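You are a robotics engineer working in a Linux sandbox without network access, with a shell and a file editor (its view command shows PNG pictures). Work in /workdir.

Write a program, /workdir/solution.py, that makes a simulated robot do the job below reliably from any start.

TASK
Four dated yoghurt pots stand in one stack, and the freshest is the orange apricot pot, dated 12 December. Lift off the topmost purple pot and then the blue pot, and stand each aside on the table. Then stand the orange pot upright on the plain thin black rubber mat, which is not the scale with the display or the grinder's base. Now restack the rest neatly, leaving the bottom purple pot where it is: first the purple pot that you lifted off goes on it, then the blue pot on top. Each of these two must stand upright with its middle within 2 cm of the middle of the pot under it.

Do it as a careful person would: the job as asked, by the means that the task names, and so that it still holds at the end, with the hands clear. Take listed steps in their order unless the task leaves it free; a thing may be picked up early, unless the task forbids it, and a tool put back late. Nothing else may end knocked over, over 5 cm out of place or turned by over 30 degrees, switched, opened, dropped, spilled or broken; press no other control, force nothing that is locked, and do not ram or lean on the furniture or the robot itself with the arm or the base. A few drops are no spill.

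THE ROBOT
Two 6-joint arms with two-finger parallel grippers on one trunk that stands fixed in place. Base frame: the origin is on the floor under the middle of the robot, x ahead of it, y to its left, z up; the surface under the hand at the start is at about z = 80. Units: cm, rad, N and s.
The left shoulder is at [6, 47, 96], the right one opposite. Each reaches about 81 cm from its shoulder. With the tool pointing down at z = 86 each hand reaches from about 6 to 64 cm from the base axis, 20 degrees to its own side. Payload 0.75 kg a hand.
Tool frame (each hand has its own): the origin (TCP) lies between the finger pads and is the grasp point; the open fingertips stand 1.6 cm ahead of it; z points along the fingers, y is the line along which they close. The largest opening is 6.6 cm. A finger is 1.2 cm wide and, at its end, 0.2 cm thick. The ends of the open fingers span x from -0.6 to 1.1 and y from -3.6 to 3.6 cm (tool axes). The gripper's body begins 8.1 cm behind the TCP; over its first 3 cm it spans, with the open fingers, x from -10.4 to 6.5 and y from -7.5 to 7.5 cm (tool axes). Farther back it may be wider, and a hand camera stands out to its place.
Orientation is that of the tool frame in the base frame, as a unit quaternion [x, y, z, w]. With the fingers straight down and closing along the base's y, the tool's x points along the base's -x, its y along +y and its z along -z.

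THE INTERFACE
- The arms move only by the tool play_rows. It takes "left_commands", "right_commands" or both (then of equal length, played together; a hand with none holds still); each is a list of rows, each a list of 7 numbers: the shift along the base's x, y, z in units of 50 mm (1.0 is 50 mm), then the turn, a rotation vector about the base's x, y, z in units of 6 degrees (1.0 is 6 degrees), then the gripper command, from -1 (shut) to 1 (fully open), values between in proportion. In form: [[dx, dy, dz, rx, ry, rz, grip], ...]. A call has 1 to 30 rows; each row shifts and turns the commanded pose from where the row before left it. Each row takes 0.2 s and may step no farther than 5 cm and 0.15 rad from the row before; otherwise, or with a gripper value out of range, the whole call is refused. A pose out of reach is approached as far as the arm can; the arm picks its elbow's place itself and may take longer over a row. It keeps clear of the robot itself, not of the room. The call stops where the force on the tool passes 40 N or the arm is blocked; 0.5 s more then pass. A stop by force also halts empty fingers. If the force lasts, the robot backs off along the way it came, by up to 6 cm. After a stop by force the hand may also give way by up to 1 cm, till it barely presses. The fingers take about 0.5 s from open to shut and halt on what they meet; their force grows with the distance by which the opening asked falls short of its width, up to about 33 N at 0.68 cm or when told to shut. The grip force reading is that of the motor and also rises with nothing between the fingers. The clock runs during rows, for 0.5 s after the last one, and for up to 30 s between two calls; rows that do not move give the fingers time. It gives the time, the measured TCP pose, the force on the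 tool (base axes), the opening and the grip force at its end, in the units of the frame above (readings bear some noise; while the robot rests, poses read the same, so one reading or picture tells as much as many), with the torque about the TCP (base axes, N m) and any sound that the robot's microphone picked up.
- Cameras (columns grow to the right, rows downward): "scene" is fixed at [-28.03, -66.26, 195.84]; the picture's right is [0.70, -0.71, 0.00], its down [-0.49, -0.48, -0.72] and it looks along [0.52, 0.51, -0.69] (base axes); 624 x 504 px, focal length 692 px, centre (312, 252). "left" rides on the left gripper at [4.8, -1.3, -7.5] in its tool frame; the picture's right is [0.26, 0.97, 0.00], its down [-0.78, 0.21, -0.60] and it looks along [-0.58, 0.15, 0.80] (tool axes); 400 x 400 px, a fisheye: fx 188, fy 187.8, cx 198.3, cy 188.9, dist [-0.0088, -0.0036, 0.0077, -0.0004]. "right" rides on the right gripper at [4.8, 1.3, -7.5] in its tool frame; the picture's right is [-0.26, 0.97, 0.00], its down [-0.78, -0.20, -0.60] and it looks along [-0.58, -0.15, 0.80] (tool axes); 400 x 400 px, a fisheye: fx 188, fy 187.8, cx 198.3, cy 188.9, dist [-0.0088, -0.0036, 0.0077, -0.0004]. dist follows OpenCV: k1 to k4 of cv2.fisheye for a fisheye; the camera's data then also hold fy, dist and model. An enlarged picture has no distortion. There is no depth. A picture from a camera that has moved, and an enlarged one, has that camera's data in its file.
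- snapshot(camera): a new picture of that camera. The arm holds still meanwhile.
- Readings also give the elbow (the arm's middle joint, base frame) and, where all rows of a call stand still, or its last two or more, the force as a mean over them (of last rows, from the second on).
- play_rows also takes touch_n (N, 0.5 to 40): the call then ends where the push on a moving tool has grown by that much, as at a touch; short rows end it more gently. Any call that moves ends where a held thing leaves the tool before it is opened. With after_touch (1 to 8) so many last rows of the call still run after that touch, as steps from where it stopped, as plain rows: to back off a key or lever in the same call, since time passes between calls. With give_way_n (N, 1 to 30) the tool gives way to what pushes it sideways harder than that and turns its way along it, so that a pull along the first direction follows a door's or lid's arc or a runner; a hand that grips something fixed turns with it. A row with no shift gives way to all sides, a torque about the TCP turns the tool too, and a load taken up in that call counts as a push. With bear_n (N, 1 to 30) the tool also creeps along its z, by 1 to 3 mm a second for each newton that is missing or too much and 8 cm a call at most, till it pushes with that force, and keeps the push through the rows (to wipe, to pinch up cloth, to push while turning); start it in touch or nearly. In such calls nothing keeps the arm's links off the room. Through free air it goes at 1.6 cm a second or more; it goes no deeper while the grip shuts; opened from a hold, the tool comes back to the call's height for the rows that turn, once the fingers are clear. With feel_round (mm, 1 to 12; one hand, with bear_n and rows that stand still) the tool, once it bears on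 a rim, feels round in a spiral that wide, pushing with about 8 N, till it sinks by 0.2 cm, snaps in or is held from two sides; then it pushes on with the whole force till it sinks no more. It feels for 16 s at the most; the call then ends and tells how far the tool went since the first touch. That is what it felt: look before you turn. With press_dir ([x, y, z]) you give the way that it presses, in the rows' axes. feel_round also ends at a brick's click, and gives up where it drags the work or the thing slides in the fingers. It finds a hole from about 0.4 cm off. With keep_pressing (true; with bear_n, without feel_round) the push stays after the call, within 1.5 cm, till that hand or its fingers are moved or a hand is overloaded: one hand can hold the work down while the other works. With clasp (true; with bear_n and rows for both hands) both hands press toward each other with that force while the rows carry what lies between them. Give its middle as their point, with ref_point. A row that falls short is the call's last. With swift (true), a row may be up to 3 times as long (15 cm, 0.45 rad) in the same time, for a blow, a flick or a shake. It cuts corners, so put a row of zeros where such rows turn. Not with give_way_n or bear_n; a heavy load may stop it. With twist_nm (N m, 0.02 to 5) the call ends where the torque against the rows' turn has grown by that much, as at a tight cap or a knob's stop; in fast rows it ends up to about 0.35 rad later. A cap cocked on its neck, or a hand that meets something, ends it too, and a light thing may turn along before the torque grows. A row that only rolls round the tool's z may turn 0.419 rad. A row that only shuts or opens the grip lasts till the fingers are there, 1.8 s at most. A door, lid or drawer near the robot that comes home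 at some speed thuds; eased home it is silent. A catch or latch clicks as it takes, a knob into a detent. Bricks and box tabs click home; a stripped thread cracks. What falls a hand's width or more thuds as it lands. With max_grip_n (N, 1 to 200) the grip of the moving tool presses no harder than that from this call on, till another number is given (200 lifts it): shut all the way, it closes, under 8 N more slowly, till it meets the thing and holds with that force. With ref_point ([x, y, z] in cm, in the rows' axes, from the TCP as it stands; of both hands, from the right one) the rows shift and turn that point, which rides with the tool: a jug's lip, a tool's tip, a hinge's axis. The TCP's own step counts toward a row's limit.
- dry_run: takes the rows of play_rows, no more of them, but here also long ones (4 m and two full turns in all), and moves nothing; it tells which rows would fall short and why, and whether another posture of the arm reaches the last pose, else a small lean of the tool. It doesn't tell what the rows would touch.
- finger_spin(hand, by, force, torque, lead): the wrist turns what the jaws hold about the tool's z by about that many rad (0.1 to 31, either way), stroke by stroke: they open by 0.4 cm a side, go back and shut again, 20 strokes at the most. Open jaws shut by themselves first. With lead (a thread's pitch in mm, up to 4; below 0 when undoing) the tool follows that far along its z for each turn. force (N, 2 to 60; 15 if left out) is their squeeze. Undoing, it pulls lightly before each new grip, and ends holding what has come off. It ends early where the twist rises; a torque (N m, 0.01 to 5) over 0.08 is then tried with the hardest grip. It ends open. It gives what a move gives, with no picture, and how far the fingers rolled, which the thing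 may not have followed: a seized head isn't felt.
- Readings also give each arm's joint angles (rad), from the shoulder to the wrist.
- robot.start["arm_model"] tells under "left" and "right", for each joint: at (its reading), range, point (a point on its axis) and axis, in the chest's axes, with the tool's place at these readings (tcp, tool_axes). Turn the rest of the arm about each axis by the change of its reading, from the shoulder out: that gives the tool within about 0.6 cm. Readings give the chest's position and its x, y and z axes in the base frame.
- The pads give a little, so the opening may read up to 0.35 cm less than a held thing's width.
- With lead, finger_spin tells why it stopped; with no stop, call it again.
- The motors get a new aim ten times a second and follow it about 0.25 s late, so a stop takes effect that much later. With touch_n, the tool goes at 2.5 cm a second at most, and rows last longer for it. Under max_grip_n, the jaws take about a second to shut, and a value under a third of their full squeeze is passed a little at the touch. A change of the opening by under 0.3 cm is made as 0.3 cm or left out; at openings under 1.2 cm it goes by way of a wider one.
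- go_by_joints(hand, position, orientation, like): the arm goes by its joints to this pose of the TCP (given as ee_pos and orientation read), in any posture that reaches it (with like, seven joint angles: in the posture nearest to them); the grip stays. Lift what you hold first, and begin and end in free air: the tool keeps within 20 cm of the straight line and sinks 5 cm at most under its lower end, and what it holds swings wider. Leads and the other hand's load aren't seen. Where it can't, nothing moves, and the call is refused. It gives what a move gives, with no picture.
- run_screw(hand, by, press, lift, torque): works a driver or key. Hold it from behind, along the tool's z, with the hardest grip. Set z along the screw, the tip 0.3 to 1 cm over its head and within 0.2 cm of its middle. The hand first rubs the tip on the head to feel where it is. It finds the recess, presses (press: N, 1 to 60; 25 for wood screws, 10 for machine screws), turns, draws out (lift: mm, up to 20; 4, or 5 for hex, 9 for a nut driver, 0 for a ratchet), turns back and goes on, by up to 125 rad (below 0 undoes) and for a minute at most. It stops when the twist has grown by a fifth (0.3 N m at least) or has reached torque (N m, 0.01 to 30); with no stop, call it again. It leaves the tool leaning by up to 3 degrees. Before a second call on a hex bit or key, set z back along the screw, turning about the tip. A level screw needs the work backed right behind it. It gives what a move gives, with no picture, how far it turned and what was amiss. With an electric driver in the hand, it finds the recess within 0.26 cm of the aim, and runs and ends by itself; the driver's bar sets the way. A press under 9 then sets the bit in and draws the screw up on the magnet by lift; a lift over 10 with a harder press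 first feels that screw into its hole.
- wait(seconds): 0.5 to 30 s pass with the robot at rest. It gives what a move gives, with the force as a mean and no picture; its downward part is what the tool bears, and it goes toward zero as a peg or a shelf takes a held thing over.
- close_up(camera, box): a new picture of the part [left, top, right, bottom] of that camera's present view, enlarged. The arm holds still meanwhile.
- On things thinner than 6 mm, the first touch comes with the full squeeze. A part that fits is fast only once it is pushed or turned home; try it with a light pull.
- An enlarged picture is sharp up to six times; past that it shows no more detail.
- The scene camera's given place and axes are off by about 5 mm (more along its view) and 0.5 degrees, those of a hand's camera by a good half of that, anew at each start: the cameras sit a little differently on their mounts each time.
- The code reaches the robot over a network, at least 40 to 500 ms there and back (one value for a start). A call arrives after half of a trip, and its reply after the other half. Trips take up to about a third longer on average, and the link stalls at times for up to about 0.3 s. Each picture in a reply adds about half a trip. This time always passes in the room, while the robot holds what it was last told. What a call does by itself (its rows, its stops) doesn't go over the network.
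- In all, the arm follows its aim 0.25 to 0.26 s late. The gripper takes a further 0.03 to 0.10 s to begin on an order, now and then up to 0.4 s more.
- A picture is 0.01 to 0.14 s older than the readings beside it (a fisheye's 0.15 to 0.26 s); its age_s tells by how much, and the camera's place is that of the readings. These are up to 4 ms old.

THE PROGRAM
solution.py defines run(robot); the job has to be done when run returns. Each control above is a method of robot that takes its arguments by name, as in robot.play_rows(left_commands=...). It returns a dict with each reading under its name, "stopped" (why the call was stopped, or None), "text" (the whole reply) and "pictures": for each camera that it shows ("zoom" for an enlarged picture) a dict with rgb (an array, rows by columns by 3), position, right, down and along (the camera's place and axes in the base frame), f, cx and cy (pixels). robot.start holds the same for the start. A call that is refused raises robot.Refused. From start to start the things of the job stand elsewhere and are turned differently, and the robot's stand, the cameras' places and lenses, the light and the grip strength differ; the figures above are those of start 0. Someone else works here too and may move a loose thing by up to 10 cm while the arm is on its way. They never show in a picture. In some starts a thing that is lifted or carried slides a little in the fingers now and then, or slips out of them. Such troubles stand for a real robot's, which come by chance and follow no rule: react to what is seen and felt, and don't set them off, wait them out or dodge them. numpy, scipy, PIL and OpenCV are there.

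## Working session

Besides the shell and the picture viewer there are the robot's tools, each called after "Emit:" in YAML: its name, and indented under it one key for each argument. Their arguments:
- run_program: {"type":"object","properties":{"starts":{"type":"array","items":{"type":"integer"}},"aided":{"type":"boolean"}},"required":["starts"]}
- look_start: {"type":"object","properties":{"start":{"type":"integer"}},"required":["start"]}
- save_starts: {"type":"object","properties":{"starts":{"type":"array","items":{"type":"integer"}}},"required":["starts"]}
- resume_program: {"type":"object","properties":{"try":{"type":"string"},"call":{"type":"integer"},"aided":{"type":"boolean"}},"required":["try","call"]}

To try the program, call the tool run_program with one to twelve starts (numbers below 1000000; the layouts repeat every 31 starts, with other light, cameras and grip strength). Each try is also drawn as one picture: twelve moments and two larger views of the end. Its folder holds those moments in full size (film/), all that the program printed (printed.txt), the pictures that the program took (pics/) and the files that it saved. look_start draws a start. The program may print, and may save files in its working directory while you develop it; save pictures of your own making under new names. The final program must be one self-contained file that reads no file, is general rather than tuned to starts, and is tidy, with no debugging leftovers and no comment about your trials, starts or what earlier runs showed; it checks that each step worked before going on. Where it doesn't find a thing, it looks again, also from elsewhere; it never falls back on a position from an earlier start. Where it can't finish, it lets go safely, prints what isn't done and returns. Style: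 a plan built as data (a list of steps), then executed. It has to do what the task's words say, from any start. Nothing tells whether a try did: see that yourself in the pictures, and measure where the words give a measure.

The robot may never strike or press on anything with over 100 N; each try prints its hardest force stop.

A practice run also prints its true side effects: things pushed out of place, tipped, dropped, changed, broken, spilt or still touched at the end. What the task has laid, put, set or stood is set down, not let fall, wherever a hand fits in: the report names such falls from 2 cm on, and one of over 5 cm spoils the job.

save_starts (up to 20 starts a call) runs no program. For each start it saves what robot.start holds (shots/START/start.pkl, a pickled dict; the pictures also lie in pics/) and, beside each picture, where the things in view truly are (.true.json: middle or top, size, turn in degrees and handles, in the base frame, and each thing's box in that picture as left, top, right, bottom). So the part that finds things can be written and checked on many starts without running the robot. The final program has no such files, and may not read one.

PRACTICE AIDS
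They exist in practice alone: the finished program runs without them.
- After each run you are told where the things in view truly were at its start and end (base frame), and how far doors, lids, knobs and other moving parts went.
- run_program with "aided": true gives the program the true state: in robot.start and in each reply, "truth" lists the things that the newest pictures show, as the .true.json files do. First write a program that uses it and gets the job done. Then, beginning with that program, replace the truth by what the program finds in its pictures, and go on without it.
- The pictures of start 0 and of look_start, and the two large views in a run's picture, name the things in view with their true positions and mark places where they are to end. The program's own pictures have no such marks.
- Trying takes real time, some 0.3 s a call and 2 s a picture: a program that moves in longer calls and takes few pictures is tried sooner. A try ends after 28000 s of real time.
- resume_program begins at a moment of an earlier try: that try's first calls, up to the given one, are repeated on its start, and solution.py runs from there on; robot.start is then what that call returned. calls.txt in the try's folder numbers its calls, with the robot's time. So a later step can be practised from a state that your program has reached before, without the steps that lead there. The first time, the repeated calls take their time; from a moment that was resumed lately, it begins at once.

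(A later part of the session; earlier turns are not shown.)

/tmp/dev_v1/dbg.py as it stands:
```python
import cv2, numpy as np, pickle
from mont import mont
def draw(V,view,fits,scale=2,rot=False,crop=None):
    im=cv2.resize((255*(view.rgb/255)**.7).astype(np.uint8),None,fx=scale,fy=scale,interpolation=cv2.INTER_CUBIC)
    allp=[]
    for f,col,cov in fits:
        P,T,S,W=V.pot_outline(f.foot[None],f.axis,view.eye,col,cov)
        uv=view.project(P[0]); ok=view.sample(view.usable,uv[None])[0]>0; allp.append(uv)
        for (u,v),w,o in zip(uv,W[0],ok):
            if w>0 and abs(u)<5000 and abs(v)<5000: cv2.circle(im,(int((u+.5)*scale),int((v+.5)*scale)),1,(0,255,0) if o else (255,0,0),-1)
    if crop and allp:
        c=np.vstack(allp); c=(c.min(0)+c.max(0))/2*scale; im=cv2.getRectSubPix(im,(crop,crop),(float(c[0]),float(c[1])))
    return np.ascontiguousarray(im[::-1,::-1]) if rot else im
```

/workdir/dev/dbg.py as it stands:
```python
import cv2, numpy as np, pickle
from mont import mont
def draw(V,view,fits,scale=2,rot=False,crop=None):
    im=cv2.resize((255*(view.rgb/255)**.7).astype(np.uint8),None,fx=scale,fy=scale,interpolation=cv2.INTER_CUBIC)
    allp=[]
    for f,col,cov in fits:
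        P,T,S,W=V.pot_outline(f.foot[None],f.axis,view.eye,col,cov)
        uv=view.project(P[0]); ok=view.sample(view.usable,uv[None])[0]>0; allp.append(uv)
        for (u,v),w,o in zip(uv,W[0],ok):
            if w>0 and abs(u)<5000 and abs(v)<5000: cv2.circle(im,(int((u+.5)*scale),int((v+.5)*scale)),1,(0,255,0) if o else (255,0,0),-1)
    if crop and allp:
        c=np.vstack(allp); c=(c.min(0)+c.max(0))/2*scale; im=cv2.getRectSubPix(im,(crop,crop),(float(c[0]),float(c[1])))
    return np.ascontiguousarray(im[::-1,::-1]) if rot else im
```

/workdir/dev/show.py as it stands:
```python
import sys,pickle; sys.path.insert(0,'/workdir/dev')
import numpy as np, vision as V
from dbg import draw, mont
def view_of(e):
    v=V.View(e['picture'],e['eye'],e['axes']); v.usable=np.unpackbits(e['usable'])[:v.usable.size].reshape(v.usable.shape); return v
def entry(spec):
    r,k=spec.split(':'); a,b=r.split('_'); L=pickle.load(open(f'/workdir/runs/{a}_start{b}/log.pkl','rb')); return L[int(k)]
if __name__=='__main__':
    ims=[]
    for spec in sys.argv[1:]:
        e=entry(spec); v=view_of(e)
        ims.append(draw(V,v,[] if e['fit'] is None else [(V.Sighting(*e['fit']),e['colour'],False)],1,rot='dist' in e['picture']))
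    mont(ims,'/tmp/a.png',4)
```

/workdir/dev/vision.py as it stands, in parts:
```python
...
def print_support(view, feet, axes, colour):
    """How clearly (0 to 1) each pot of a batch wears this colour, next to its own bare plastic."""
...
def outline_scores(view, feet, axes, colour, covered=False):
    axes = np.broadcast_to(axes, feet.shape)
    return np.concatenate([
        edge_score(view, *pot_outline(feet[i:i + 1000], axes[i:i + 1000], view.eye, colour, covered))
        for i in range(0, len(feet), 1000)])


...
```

```bash
cd /workdir && python3 dev/show.py 018_0:29 018_22:29 014_33:29 019_45:63 && python3 - <<'E'
import sys; sys.path.insert(0,'dev')
import numpy as np, vision as V
from show import entry, view_of
for s in '018_0:29 018_22:29 014_33:29 018_10:29 019_45:63 013_22:59 013_27:61'.split():
    e=entry(s); v=view_of(e); f,a,sc=e['fit']
    print(s,e['line'][:90],'print %.2f outline %.2f'%(V.print_support(v,f[None],a,e['colour'])[0],V.outline_scores(v,f[None],a,e['colour'])[0]))
E
```

```text
018_0:29 sight 6.60 orange d [ 0.4   0.39 -0.26] at [44.28  0.02 86.32] lean [0.57 0.37] 0.42 print 1.00 outline 0.42
018_22:29 sight 6.60 orange d [-0.68  1.23 -0.26] at [43.42 10.61 85.24] lean [0.87 1.09] 0.42 print 1.00 outline 0.42
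014_33:29 sight 6.60 orange d [ 0.83  0.12 -0.18] at [45.23  3.84 85.18] lean [1.17 0.9 ] 0.43 print 1.00 outline 0.43
018_10:29 sight 6.60 orange d [ 1.48  0.28 -0.36] at [50.66  4.64 86.1 ] lean [-0.4  -0.85] 0.43 print 1.00 outline 0.43
019_45:63 sight 1.60 blue d [-0.03  0.05 -0.03] at [50.11 30.81 80.15] lean [ 0.6 -0.1] 0.41 print 0.64 outline 0.64
013_22:59 sight 1.60 blue d [-0.06  0.23  0.02] at [53.49 39.8  80.24] lean [0.54 0.04] 0.47 print 0.76 outline 0.62
013_27:61 sight 1.60 blue d [-0.12  0.1  -0.04] at [51.21 31.4  79.68] lean [-0.43  0.55] 0.47 print 0.73 outline 0.65
```

View /tmp/a.png

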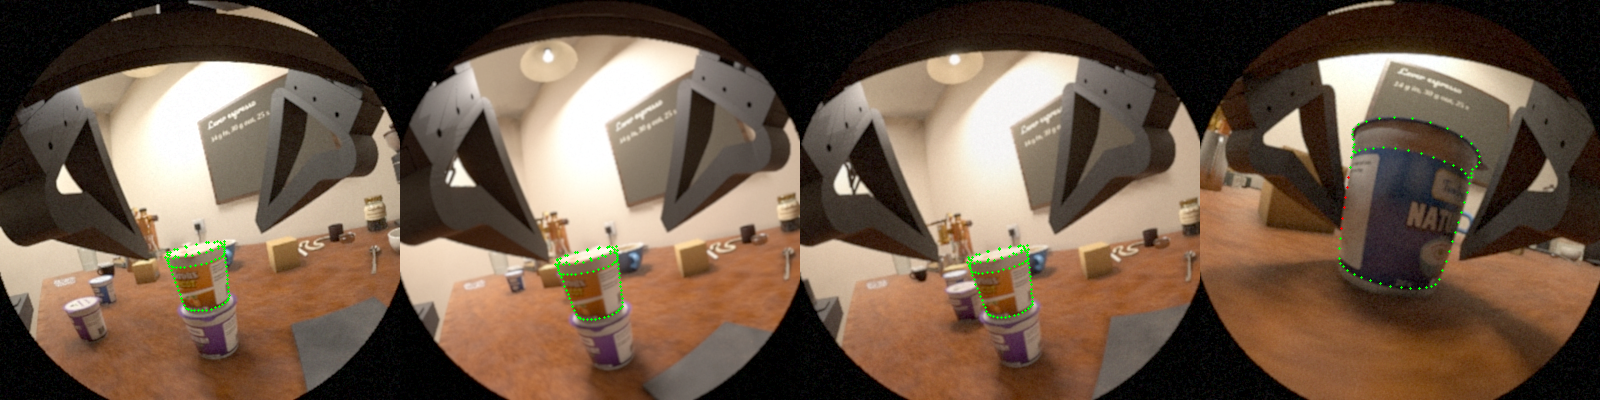

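```bash
cd /workdir && ls && wc -l dev/vision.py dev/control.py && cat dev/control.py
```

```text
dev
pics
runs
shots
solution.py
start0
  566 dev/vision.py
  817 dev/control.py
 1383 total


# ---------------------------------------------------------------- arms

class Trouble(Exception):
    """A step went wrong in a way that another attempt may mend."""


class Missing(Exception):
    """A thing that the job needs cannot be found."""


class FellShort(Trouble):
    """The arm could not take a commanded pose."""


# The lid is wider than the jaws, so a pot is taken from the side, just steeply enough for the
# hand camera to clear the table.
PITCH = math.radians(34)
PITCH_RANGE = np.radians([26, 80])
GRIP_HEIGHT = 3.3
GRIP_LEAD = 0.3
GRIP_FORCE = 12.0
PIVOT_FORCE = 6.0
HELD_GAP = (4.6, 6.45)
MIN_RADIUS = 29.0
MIN_BEND = 0.58
RUN_UP = 6.0  # level way that the open fingers need to pass under a lid
DEAD_ANGLE = np.array([0.001, 0.002, 0.002, 0.006, 0.02])
MAX_LEAD = 0.06
STRAIGHT_WRIST = 0.025
BLOCKED_FORCE = 18.0
CLEARANCE = 3.0
# Points on the open fingers and on the underside of the gripper, its camera and the wrist (tool frame).
HAND = np.vstack([finger_hull(1, FULL_GAP), finger_hull(-1, FULL_GAP),
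                  [3.0, 0, -9.5] + lattice((0, 1), (7.5, 2.5), (0, 1)),
                  [6.5, 0, -9.0] + lattice((0, 1), (3, 3), (0, 1)),
                  [4.5, 0, -20.0] + lattice((0, 1), (4, 4), (8, 4))])


def tool_frame(shoulder, pose):
    """Place and axes of the tool for a pose (azimuth, radius, z, pitch, roll) about the shoulder."""
    azimuth, radius, z, pitch, roll = pose
    ahead = np.array([math.cos(azimuth), math.sin(azimuth), 0.0])
    aside = np.cross(UP, ahead)
    along = math.cos(pitch) * ahead - math.sin(pitch) * UP
    axes = turn(roll * along) @ np.column_stack([np.cross(aside, along), aside, along])
    return np.array([*shoulder[:2], z]) + radius * ahead, axes


def with_height(pose, z):
    return np.array([*pose[:2], z, *pose[3:]])


class Arm:
    """One arm, steered in the upright plane through its shoulder so that the wrist never flips."""

    def __init__(self, robot, side):
        self.robot, self.side, self.reading = robot, side, robot.start
        model = robot.start["arm_model"][side]
        points = np.array([*model["point"][1::2], model["tcp"]])
        self.shoulder = points[0] + robot.start["chest position"]
        self.links = np.linalg.norm(np.diff(points, axis=0), axis=1)
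        self.skew = np.zeros(5)  # true pose less read pose, learnt from upright pots
        self.leads = {}  # command less reading for each joint, way of motion and load
        self.aim = self.pose()
        self.home = self.aim * [1, 1, 1, 1, 0]
        self.parked = True
        self.grip = 1.0
        self.held = self.grasp = None  # the pot in the jaws (tool frame), now and as it was taken
        self.table_z = TABLE_Z  # the table's height as this arm measures it
        self.survey = None  # its latest map of the places to set pots aside
        self.mount_score = -1.0
        self.calibrate(robot.start["pictures"][side])

    # -- where it is

    def read(self, name):
        return self.reading[f"{self.side}_{name}"]

    def read_frame(self):
        return np.array(self.read("ee_pos")), Rotation.from_quat(self.read("orientation")).as_matrix()

    def polar(self, point):
        dx, dy = point[:2] - self.shoulder[:2]
        return np.array([math.atan2(dy, dx), math.hypot(dx, dy), point[2]])

    @property
    def ahead(self):
        return unit((self.read("ee_pos") - self.shoulder) * [1, 1, 0])

    def frame(self):
        place, axes = self.read_frame()
        return place, turn(self.skew[3] * np.cross(UP, self.ahead)) @ axes @ turn(self.skew[4] * UP)

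    def pose(self):
        place, axes = self.frame()
        pitch = math.atan2(-axes[2, 2], axes[:, 2] @ self.ahead)
        level = tool_frame(self.shoulder, [*self.polar(place), pitch, 0])[1]
        roll = math.atan2(-axes[:, 1] @ level[:, 0], axes[:, 1] @ level[:, 1])
        return np.array([*self.polar(place), pitch, roll])

    def joints(self, pose):
        """Swing, shoulder, elbow, wrist and roll angles that give a pose."""
        azimuth, radius, z, pitch, roll = pose
        upper, fore, hand = self.links
        out, rise = radius - hand * math.cos(pitch), z - self.shoulder[2] + hand * math.sin(pitch)
        bend = math.acos(np.clip((out ** 2 + rise ** 2 - upper ** 2 - fore ** 2) / (2 * upper * fore), -1, 1))
        lift = math.atan2(rise, out) + math.atan2(fore * math.sin(bend), upper + fore * math.cos(bend))
        return np.array([azimuth, lift, bend, pitch + lift - bend, roll])

    def pose_of(self, joints):
        azimuth, lift, bend, wrist, roll = joints
        slopes = np.array([lift, lift - bend, lift - bend - wrist])
        return np.array([azimuth, self.links @ np.cos(slopes), self.shoulder[2] + self.links @ np.sin(slopes),
                         -slopes[2], roll])

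    def max_radius(self, z, pitch=PITCH):
        """How far out the tool gets while the elbow is bent enough to steer by."""
        upper, fore, hand = self.links
        span = math.hypot(upper + fore * math.cos(MIN_BEND), fore * math.sin(MIN_BEND))
        rise = z - self.shoulder[2] + hand * math.sin(pitch)
        return math.sqrt(span ** 2 - rise ** 2) + hand * math.cos(pitch)

    def overreach(self, foot, margin=0.0):
        """How much too near or too far a pot standing here is for this arm."""
        _, radius, z = self.polar(foot)
        nearest, farthest = MIN_RADIUS + RUN_UP, self.max_radius(z + GRIP_HEIGHT + CLEARANCE)
        return max(nearest + margin - radius, radius - farthest + margin, 0.0)

    def require_reach(self, foot, what):
        if self.overreach(foot) > 0:
            raise Trouble(f"the {what} is out of the {self.side} arm's reach")

    def body(self, pose):
        """Points that enclose the hand and its load in this pose."""
        place, axes = tool_frame(self.shoulder, pose)
        return place + (np.vstack([HAND, pot_hull(self.held)]) if self.held else HAND) @ axes.T

    def miss(self, goal):
        """How far the goal lies to the side, ahead and above."""
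        return np.abs((goal - self.pose())[:3] * [goal[1], 1, 1])

    # -- moving

    def play(self, rows, **options):
        try:
            self.reading = self.robot.play_rows(**{f"{self.side}_commands": rows}, **options)
        except self.robot.Refused as refusal:
            self.aim = self.pose() - self.skew
            raise Trouble(f"a move of the {self.side} arm was refused: {refusal}") from None
        self.parked = False
        if self.reading["stopped"] or "out of reach" in self.reading["text"]:
            self.aim, self.leads = self.pose() - self.skew, {}
            if self.reading["stopped"]:
                raise Trouble(f"the {self.side} arm was stopped: {self.reading['stopped']}")
            raise FellShort(f"a pose is out of the {self.side} arm's reach")
        if self.held and not self.grips():
            raise Trouble(f"the pot has left the {self.side} hand")

    def steer(self, *aims, speed=4.0):
        """Lead the commanded pose through these poses, easing in and out of each leg."""
        poses = [self.aim]
        for aim in aims:
            start = poses[-1]
            span = aim - start
            length = math.hypot(span[0] * max(aim[1], start[1]), span[1], span[2])
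            angle = math.hypot(abs(span[0]) + abs(span[4]), span[3])
            count = math.ceil(1.58 * max(length / speed, angle / 0.12, 0.1))
            poses += [start + span * (1 - math.cos(math.pi * (i + 1) / count)) / 2 for i in range(count)]
        for pose in poses[1:-1]:
            wrist = self.joints(pose)[3]
            if abs(wrist) < STRAIGHT_WRIST:  # a row that ends on the wrist's singularity would flip it
                pose[3] += math.copysign(STRAIGHT_WRIST, wrist) - wrist
        frames = [tool_frame(self.shoulder, pose) for pose in poses]
        rows = [[*((p1 - p0) / 5).tolist(), *(Rotation.from_matrix(a1 @ a0.T).as_rotvec(degrees=True) / 6).tolist(),
                 self.grip] for (p0, a0), (p1, a1) in zip(frames, frames[1:])]
        self.aim = poses[-1]
        for i in range(0, len(rows), 30):
            self.play(rows[i:i + 30])

    def nudge(self, out=0.0, up=0.0, pitch=0.0):
        self.steer(self.aim + [0, out, up, pitch, 0], speed=1.0)

    def glide(self, goal, speed=4.0):
        """One pass to the goal, each joint's command leading it by what its friction needs."""
        loaded = self.held is not None
        start, end = self.joints(self.pose() - self.skew), self.joints(goal - self.skew)
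        old = self.joints(self.aim) - start
        ways = np.sign(end - start) * (np.abs(end - start) > DEAD_ANGLE)
        lead = np.array([self.leads.get((joint, way, loaded), self.leads.get((joint, way, False), old[joint]))
                         for joint, way in enumerate(ways)])
        aims = [start + 0.2 * old + 0.8 * lead] if np.abs(end - start)[1:4].max() > 0.04 else []
        self.steer(*map(self.pose_of, aims + [end + lead]), speed=speed)
        now = self.joints(self.pose() - self.skew)
        stuck = np.abs(now - start) < 0.25 * np.abs(end - start)
        lead = np.clip(self.joints(self.aim) - now + stuck * ways * 0.0015, -MAX_LEAD, MAX_LEAD)
        self.leads.update({(joint, way, loaded): lead[joint] for joint, way in enumerate(ways) if way})
        note("  glide", self.side, "to", goal, "lead", 100*lead[:4], "err", (self.pose() - goal) * [goal[1], 1, 1, 57, 57])

    def go(self, goal, within=(1.2, 1.5, 1.2), speed=4.0):
        """Move to the goal and correct until the readings are there."""
        goal = np.array([goal[0], min(goal[1], self.max_radius(*goal[2:4])), *goal[2:]])
        for _ in range(6):
            with suppress(FellShort):
                self.glide(goal, speed)
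                if (self.miss(goal) <= within).all():
                    return
            if self.read("contact_force")[2] > BLOCKED_FORCE:
                self.glide(self.pose() + [0, 0, 1.5, 0, 0], speed=1.0)
                raise Trouble(f"something is in the {self.side} arm's way")
        if self.miss(goal).max() > 2.5:
            raise FellShort(f"the {self.side} arm does not reach its goal")

    def settle_at_home(self):
        """Put the commanded pose exactly back into the arm's plane."""
        place, axes = tool_frame(self.shoulder, self.home)
        with suppress(self.robot.Refused):
            self.reading = self.robot.go_by_joints(
                hand=self.side, position=place.tolist(), orientation=Rotation.from_matrix(axes).as_quat().tolist(),
                like=list(self.robot.start[f"{self.side}_joint angles"]))
            self.aim = self.home.copy()
        self.parked = True

    def set_grip(self, grip, force=GRIP_FORCE):
        self.grip = grip
        self.play([[0.0] * 6 + [grip]] * 3, max_grip_n=force)

    def grips(self):
        return self.grip < 0 and HELD_GAP[0] < self.read("finger_gap") < HELD_GAP[1]

    # -- looking

    def calibrate(self, picture):
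        place, axes = self.read_frame()
        eye, eye_axes, score = fit_mount(picture, (picture["position"] - place) @ axes, View(picture).axes @ axes)
        if score > self.mount_score:
            self.eye, self.eye_axes, self.mount_score = eye, eye_axes, score

    def look(self):
        """A picture from the hand, with the fingers left out."""
        picture = self.robot.snapshot(camera=self.side)["pictures"][self.side]
        if self.mount_score < 0.6 and self.grip == 1:
            self.calibrate(picture)
        place, axes = self.frame()
        view = View(picture, place + axes @ self.eye, self.eye_axes @ axes.T)
        for side in (1, -1):
            view.hide(place + finger_hull(side, self.read("finger_gap")) @ axes.T)
        return view

    def to_tool(self, pot):
        place, axes = self.frame()
        return pot.moved(-place @ axes, axes.T)

    def learn_skew(self, pot):
        """Correct pitch and roll by the seeming lean of a standing pot; return that pot, corrected too."""
        local = self.to_tool(pot)
        hinges = np.array([np.cross(UP, self.ahead), self.frame()[1][:, 2]])[:, :2]
        self.skew[3:] += np.linalg.solve(hinges @ hinges.T + 0.5 * np.eye(2), hinges @ np.cross(pot.axis, UP)[:2])
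        return local.moved(*self.frame())

    # -- handling a pot

    def carried(self):
        return self.held.moved(*self.frame())

    def facing(self, point, back=0.0, above=0.0, pitch=PITCH):
        """The pose that stands this far short of a point and above it."""
        azimuth, radius, z = self.polar(point)
        return np.array([azimuth, max(radius - back, MIN_RADIUS), z + above, pitch, 0.0])

    def grip_pose(self, pot, back=0.0, above=0.0, pitch=PITCH):
        return self.facing(pot.at(GRIP_HEIGHT), back + GRIP_LEAD, above, pitch)

    def hover_pose(self, spot, back=0.0, above=0.0):
        """The pose that holds the pot over a spot, as upright as the wrist can make it."""
        pitch = (math.atan2(-self.held.axis[2], -self.held.axis[0]) + 4.5) % (2 * math.pi) - 4.5
        pitch = float(np.clip(pitch, *PITCH_RANGE))
        hanging = self.held.moved(0, tool_frame(self.shoulder, self.facing(spot, pitch=pitch))[1])
        return self.facing(spot - [*hanging.foot[:2], pot_hull(hanging)[:, 2].min()], back, above, pitch)

    def touch_down(self, spot, doubt):
        """Lower the pot in small steps until it stops sinking; the spot's height may be off by doubt."""
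        floor = self.hover_pose(spot)
        self.go(floor + [0, 0, doubt + 0.6, 0, 0], within=(0.25, 0.35, 0.6), speed=1.0)
        self.glide(with_height(floor, min(self.pose()[2] - 0.4, floor[2] + doubt)), speed=1.0)
        heights = [self.pose()[2] - floor[2]]
        while heights[-1] > -doubt - 1.2 and len(heights) < 25:
            self.nudge(up=-0.3)
            heights.append(self.pose()[2] - floor[2])
            note("down", heights[-1], "F", np.array(self.read("contact_force")))
            steps = 2 if heights[-1] < 0.5 or heights[0] - heights[-1] > 0.3 else 4
            if len(heights) > steps and heights[-1 - steps] - heights[-1] < 0.1 * steps:
                return
        raise Trouble("the pot met nothing to stand on")


# ---------------------------------------------------------------- the job

@dataclass(frozen=True)
class Step:
    pot: str
    onto: str
    lasts: bool = False  # whether it must still hold at the end


STACK = [("bottom purple", "purple"), ("orange", "orange"), ("blue", "blue"), ("upper purple", "purple")]
PLAN = [
    Step("upper purple", onto="table"),
    Step("blue", onto="table"),
    Step("orange", onto="mat", lasts=True),
    Step("upper purple", onto="bottom purple", lasts=True),
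    Step("blue", onto="upper purple", lasts=True),
]

ATTEMPTS = 14
SURE_POT, SURE_PILE, SURE_MAT = 0.42, 0.23, 0.6
WIDE = 13.0  # a thing may have been moved since it was last seen
UPRIGHT = math.radians(7)
MAX_OFFSET = 1.5
MAX_SLIDE = 1.0
< truncated lines 332-513 >
...w, seen, pot.colour))
        level = round((seen.foot[2] - TABLE_Z) / POT_HEIGHT)
        pot.lost = seen.score < SURE_POT or seen.lean > 2.5 * UPRIGHT or level != self.pile(pot).index(pot)
        if pot.lost:
            raise Trouble(f"the {pot.name} pot does not stand where it was")
        if view.sees(seen.foot):
            self.shift_pile(pot, arm.learn_skew(seen).middle - pot.place.middle)
        else:  # a lid alone tells its place but not its lean
            self.shift_pile(pot, seen.top - pot.place.top)
        base = self.pile(pot)[0]
        arm.table_z = base.place.foot[2] - MAT_THICKNESS * (base.support == "mat")
        return seen

    def locate(self, arm, pot):
        """Look down on a pot from where no shift of it can put it in the hand's way."""
        for _ in range(3):
            self.travel(arm, arm.grip_pose(pot.place, **FIRST_LOOK))
            view, before = arm.look(), pot.place.middle
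            seen = self.sight(arm, pot, WIDE, view)
            if np.linalg.norm(pot.place.middle - before) < 5:
                break
        view.hide(pot_hull(seen), 3)
        return view

    def sight_held(self, arm):
        """Measure how the pot sits in the jaws now; return the view with that pot left out."""
        pot, view = self.on(arm.side), arm.look()
        seen = find_held_pot(view, arm.carried(), pot.colour, *arm.frame())
        note("held", seen.middle - arm.carried().middle, "lean", np.degrees(seen.axis[:2]), seen.score, "gap", arm.read("finger_gap"), fit=(view, seen, pot.colour))
        if seen.score >= 0.8 * SURE_POT:
            arm.held = arm.to_tool(seen)
        view.hide(pot_hull(arm.carried()), 3)
        return view

    def sight_mat(self, arm, view):
        """Measure the mat's place in a view from the hand; a mat that it does not show counts as lost."""
        mat = find_mat(view, self.mat.middle, (WIDE, WIDE), arm.table_z + np.array([-1.2, 0.0, 1.2]))
        note("mat", mat.middle, mat.score, "was", self.mat.middle, fit=(view, None, None))
        self.mat = mat if mat.score >= SURE_MAT else None
        return self.mat

    # -- picking and placing

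    def pick(self, arm, pot):
        self.locate(arm, pot)
        arm.require_reach(pot.place.foot, f"{pot.name} pot")
        for back, above, allowed in APPROACH:
            for _ in range(5):
                arm.go(arm.grip_pose(pot.place, back, above), np.multiply(allowed, 0.6), speed=min(1 + back / 3, 3))
                self.sight(arm, pot, 1.6 + 0.5 * back)
                miss = arm.miss(arm.grip_pose(pot.place, back, above))
                note("miss", back, miss)
                if (miss < allowed).all():
                    break
            if (miss > np.multiply(allowed, 2)).any():
                raise Trouble(f"the hand does not line up with the {pot.name} pot")
        self.lift(arm, pot)

    def lift(self, arm, pot):
        arm.set_grip(-1.0)
        note("gap", arm.read("finger_gap"), arm.read("grip_force"))
        if not arm.grips():
            raise Trouble(f"the {pot.name} pot is not between the fingers")
        arm.held = arm.grasp = arm.to_tool(pot.place)
        pot.support = arm.side
        arm.go(arm.pose() + [0, 0, CLEARANCE + 0.4, 0, 0], within=(0.8, 1.0, 0.8), speed=1.5)
        self.sight_held(arm)

    def release(self, arm, support):
        pot = self.on(arm.side)
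        pot.place, pot.support = Sighting(arm.carried().foot, UP), support
        arm.nudge(up=0.5)
        arm.held = None
        arm.set_grip(1.0)
        arm.glide(arm.pose() + [0, -3.5, 0.3, 0, 0], speed=1.2)
        arm.go(arm.grip_pose(pot.place, back=9.0, above=1.0), speed=2.5)

    def set_down(self, arm, spot, support):
        """Stand the pot on something flat, rocking it upright on its foot's edge if it has tipped."""
        self.travel(arm, arm.hover_pose(spot, above=3.5))
        self.sight_held(arm)
        arm.touch_down(spot, doubt=1.2)
        self.sight_held(arm)
        if 1.3 * UPRIGHT < arm.carried().lean < math.pi / 3:
            arm.set_grip(-1.0, PIVOT_FORCE)
            for _ in range(10):
                tip = arm.carried().axis @ arm.ahead
                if abs(tip) < 0.8 * UPRIGHT:
                    break
                arm.nudge(out=-np.clip(3 * tip, -0.7, 0.7), up=-0.1, pitch=0.25 * (PITCH - arm.pose()[3]))
                note("pivot", arm.pose(), "F", np.array(arm.read("contact_force")))
                self.sight_held(arm)
        self.release(arm, support)

    def goal(self, step):
        """Where a step is to stand its pot."""
        if step.onto == "table":
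            return self.free_spot(self.arms["left"], self.pots[step.pot])
        return self.mat.middle if step.onto == "mat" else self.pots[step.onto].place.top

    def free_spot(self, arm, pot, *maps):
        """A place on the table, within easy reach, that leaves the hand room beside the other things."""
        base = self.pots[STACK[0][0]].place.foot
        spots = table_grid(base + [4, 0, 0], (13, 40), 1.5, arm.table_z)
        azimuth, radius, _ = np.transpose([arm.polar(spot) for spot in spots])
        final = self.goal(next(step for step in PLAN if step.pot == pot.name and step.lasts)) if self.mat else base
        fetcher = min([arm, *self.arms.values()], key=lambda other: self.hindrance(other, final, pot))
        cost = distances(spots, base) + 3 * np.abs(radius - 48)
        cost += [300 * max(arm.overreach(spot, 4.0), fetcher.overreach(spot, 4.0)) for spot in spots]

        def beside(points):
            """Where these points lie from each spot: to the side and ahead, as the arm points."""
            flat = points[:, :2] - arm.shoulder[:2]
            return (np.abs(flat @ [-np.sin(azimuth), np.cos(azimuth)]),
                    flat @ [np.cos(azimuth), np.sin(azimuth)] - radius)

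        aside, ahead = beside(np.array([other.place.middle for other in self.obstacles()]))
        doubt = np.array([[WIDE * any(member.lost for member in self.pile(other))] for other in self.obstacles()])
        cost += 30 * (np.maximum(14 + doubt - aside, 0) * (np.abs(ahead) < 24 + doubt)).sum(0)
        if self.mat:
            cost += 30 * np.maximum([self.mat.margin(spot) + 8 for spot in spots], 0)
        for plan in maps:
            aside, ahead = beside(plan.cells[::2, ::2][plan.clutter[::2, ::2]])
            cost += (np.clip(np.minimum(11 - aside, 8 - ahead), 0, 4) * (ahead > -12)).sum(0)
        if maps:
            cost += 40 * np.min([1 - plan.share_seen(spots, 5.0) for plan in maps], 0)
        return spots[cost.argmin()]

    def map_table(self, arm, view, middle):
        for pot in self.obstacles():
            view.hide(pot_hull(pot.place), 8)
        return TableMap(view, middle, (30, 30), arm.table_z)

    def survey(self, arm, pot):
        """Look down with the empty hand on where a pot could be set aside."""
        spot = self.free_spot(arm, pot)
        self.travel(arm, arm.facing(spot, back=14.0, above=28.0, pitch=math.radians(80)))
        view = arm.look()
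        arm.survey = self.map_table(arm, view, spot)
        note("survey", spot, self.free_spot(arm, pot, arm.survey), fit=(view, None, None))

    def put_on_table(self, arm):
        pot, maps = self.on(arm.side), [arm.survey] if arm.survey else []
        spot = self.free_spot(arm, pot, *maps)
        for _ in range(3):
            self.travel(arm, arm.hover_pose(spot, back=10.0, above=10.0))
            view = self.sight_held(arm)
            maps.append(self.map_table(arm, view, spot))
            before, spot = spot, self.free_spot(arm, pot, *maps)
            note("spot", before, spot, fit=(view, None, None))
            if distances(spot, before) < 5:
                break
        self.set_down(arm, spot, "table")

    def put_on_mat(self, arm):
        for back, above in MAT_LOOKS:
            before = self.mat.middle
            self.travel(arm, arm.hover_pose(before, back, above))
            seen = self.sight_mat(arm, self.sight_held(arm))
            self.mat = seen or self.search("mat", find_mat, SURE_MAT)
            hindrances = {other: self.hindrance(other, self.mat.middle) for other in self.arms.values()}
            if hindrances[arm] > min(hindrances.values()) + 1:
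                raise Trouble(f"the mat lies badly for the {arm.side} arm")
            if seen and distances(seen.middle, before) < 5:
                break
        else:
            raise Trouble("the hand does not see the mat")
        spots = seen.middle + lattice((4.5, 1.5), (1.5, 1.5), (0, 1)) @ turn(seen.yaw * UP).T
        spot = min(spots, key=lambda at: (arm.overreach(at), distances(at, seen.middle) - 3 * self.room(arm, at)))
        note("mat spot", spot, "room", self.room(arm, spot))
        arm.require_reach(spot, "mat")
        self.set_down(arm, np.array([*spot[:2], (spot[2] + arm.table_z + MAT_THICKNESS) / 2]), "mat")

    def put_on_pot(self, arm, under):
        name, gripped = self.on(arm.side).name, arm.grasp

        def offset(reach):
            """Where the held pot's foot is, seen from the lid under it."""
            view = self.sight_held(arm)
            if np.linalg.norm(arm.held.foot - gripped.foot) > MAX_SLIDE:
                raise Trouble(f"the {name} pot has slid in the fingers")
            self.sight(arm, under, reach, view)
            note("offset", arm.carried().foot - under.place.top)
            return arm.carried().foot - under.place.top

        self.travel(arm, arm.hover_pose(under.place.top, back=6.0, above=5.0))
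        offset(WIDE)
        arm.require_reach(under.place.top, f"{under.name} pot")
        for above, allowed in DESCENT:
            for _ in range(3):
                arm.go(arm.hover_pose(under.place.top, above=above), within=(allowed / 2, allowed / 2, 0.6), speed=1.5)
                if math.hypot(*offset(2.5)[:2]) < allowed:
                    break
        for allowed in (0.7, 0.9, 1.2):
            arm.touch_down(under.place.top, doubt=0.5)
            miss = offset(2.0)
            if math.hypot(*miss[:2]) < allowed and miss[2] < 0.6 and arm.carried().lean < 1.3 * UPRIGHT:
                return self.release(arm, under.name)
            arm.go(arm.pose() + [0, 0, 1.8, 0, 0], within=(0.8, 1.0, 0.6), speed=1.0)
        raise Trouble(f"the {name} pot does not sit squarely on the {under.name} pot")

    def check(self, arm, step):
        """See from the hand that the pot stands upright where the step wants it."""
        pot = self.pots[step.pot]
        if step.onto == "mat":
            if not self.sight_mat(arm, self.locate(arm, pot)):
                raise Trouble("the mat does not lie where it was")
            note("margin", self.mat.margin(pot.place.foot))
            if self.mat.margin(pot.place.foot) < MAT_MARGIN:
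                raise Trouble(f"the {pot.name} pot is not well on the mat")
            return
        view = arm.look()
        seen = self.sight(arm, pot, 3.5, view)
        if step.onto in self.pots:
            under = self.pots[step.onto]
            below = find_pot(view, Sighting(seen.foot - POT_HEIGHT * seen.axis, seen.axis), under.colour, 3.0, True)
            offset = np.linalg.norm(np.cross(seen.middle - below.middle, unit(seen.axis + below.axis)))
            note("below", offset, below.score, np.degrees(angle_between(seen.axis, below.axis)), fit=(view, below, under.colour))
            if below.score < SURE_POT or offset > MAX_OFFSET:
                raise Trouble(f"the {pot.name} pot does not stand squarely on the {under.name} pot")

    # -- the plan

    def carry_out(self, step):
        note("STEP", step)
        self.done.discard(step)
        pot, under = self.pots[step.pot], self.pots.get(step.onto)
        for needed in filter(None, (pot, under)):
            if self.on(needed.name) not in (None, pot):
                self.carry_out(Step(self.on(needed.name).name, onto="table"))
        arm = self.arm_for(pot, self.goal(step))
        if step.onto == "table":
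            self.survey(arm, pot)
        self.pick(arm, pot)
        if under:
            self.put_on_pot(arm, under)
        elif step.onto == "mat":
            self.put_on_mat(arm)
        else:
            self.put_on_table(arm)
        self.check(arm, step)
        self.done.add(step)

    def inspect(self, step):
        """Check again, at the end, that a step still holds."""
        note("INSPECT", step)
        self.done.discard(step)
        pot = self.pots[step.pot]
        arm = self.arm_for(pot)
        if step.onto in self.pots:
            if arm.miss(arm.grip_pose(pot.place, back=9.0))[:2].max() > 3:
                self.locate(arm, self.pile(pot)[-1])
            self.travel(arm, arm.grip_pose(pot.place, back=9.0, above=1.0))
        self.check(arm, step)
        self.done.add(step)

    def free_hands(self):
        """After trouble: set down what is still held, let go, back away and park."""
        for arm in self.arms.values():
            pot = self.on(arm.side)
            if pot and arm.grips():
                self.sight_held(arm)
                self.put_on_table(arm)
                self.sight(arm, pot, 3.5)
            elif pot:
                arm.held, pot.support, pot.lost = None, "table", True
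                pot.place = Sighting(np.array([*arm.frame()[0][:2], arm.table_z]), UP)
            if arm.grip < 1:
                arm.set_grip(1.0)
            near = [pot for pot in self.obstacles() if np.linalg.norm(pot.place.middle - arm.frame()[0]) < 6.5]
            if near and arm.pose()[3] < 1.0:
                arm.go(arm.pose() + [0, -8, 0.5, 0, 0], speed=1.5)
            self.park(arm)

    def update_world(self):
        if not all(pot.place for pot in self.pots.values()):
            self.find_stack()
        for pot in self.pots.values():
            if pot.lost:
                self.find_lost(pot)
        if self.mat is None:
            self.mat = self.search("mat", find_mat, SURE_MAT)

    def work_through(self, plan):
        for _ in range(ATTEMPTS):
            try:
                self.free_hands()
                self.update_world()
                while not all(map(self.is_done, plan)):
                    self.carry_out(next(step for step in plan if not self.is_done(step)))
                for step in reversed(plan):
                    if step.lasts:
                        self.inspect(step)
                return
            except Trouble as trouble:
                note("TROUBLE", trouble)
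                print("Trouble:", trouble)

    def leave(self):
        for _ in range(3):
            with suppress(Trouble):
                return self.free_hands()


def run(robot):
    job = Job(robot)
    try:
        job.work_through(PLAN)
    except Exception as error:  # whatever ends the job early, the hands must still let go
        note(_tb.format_exc())
        print("Giving up:", error)
    job.leave()
    for step in PLAN:
        if not job.is_done(step):
            print(f"Not done: the {step.pot} pot onto the {step.onto}")
```

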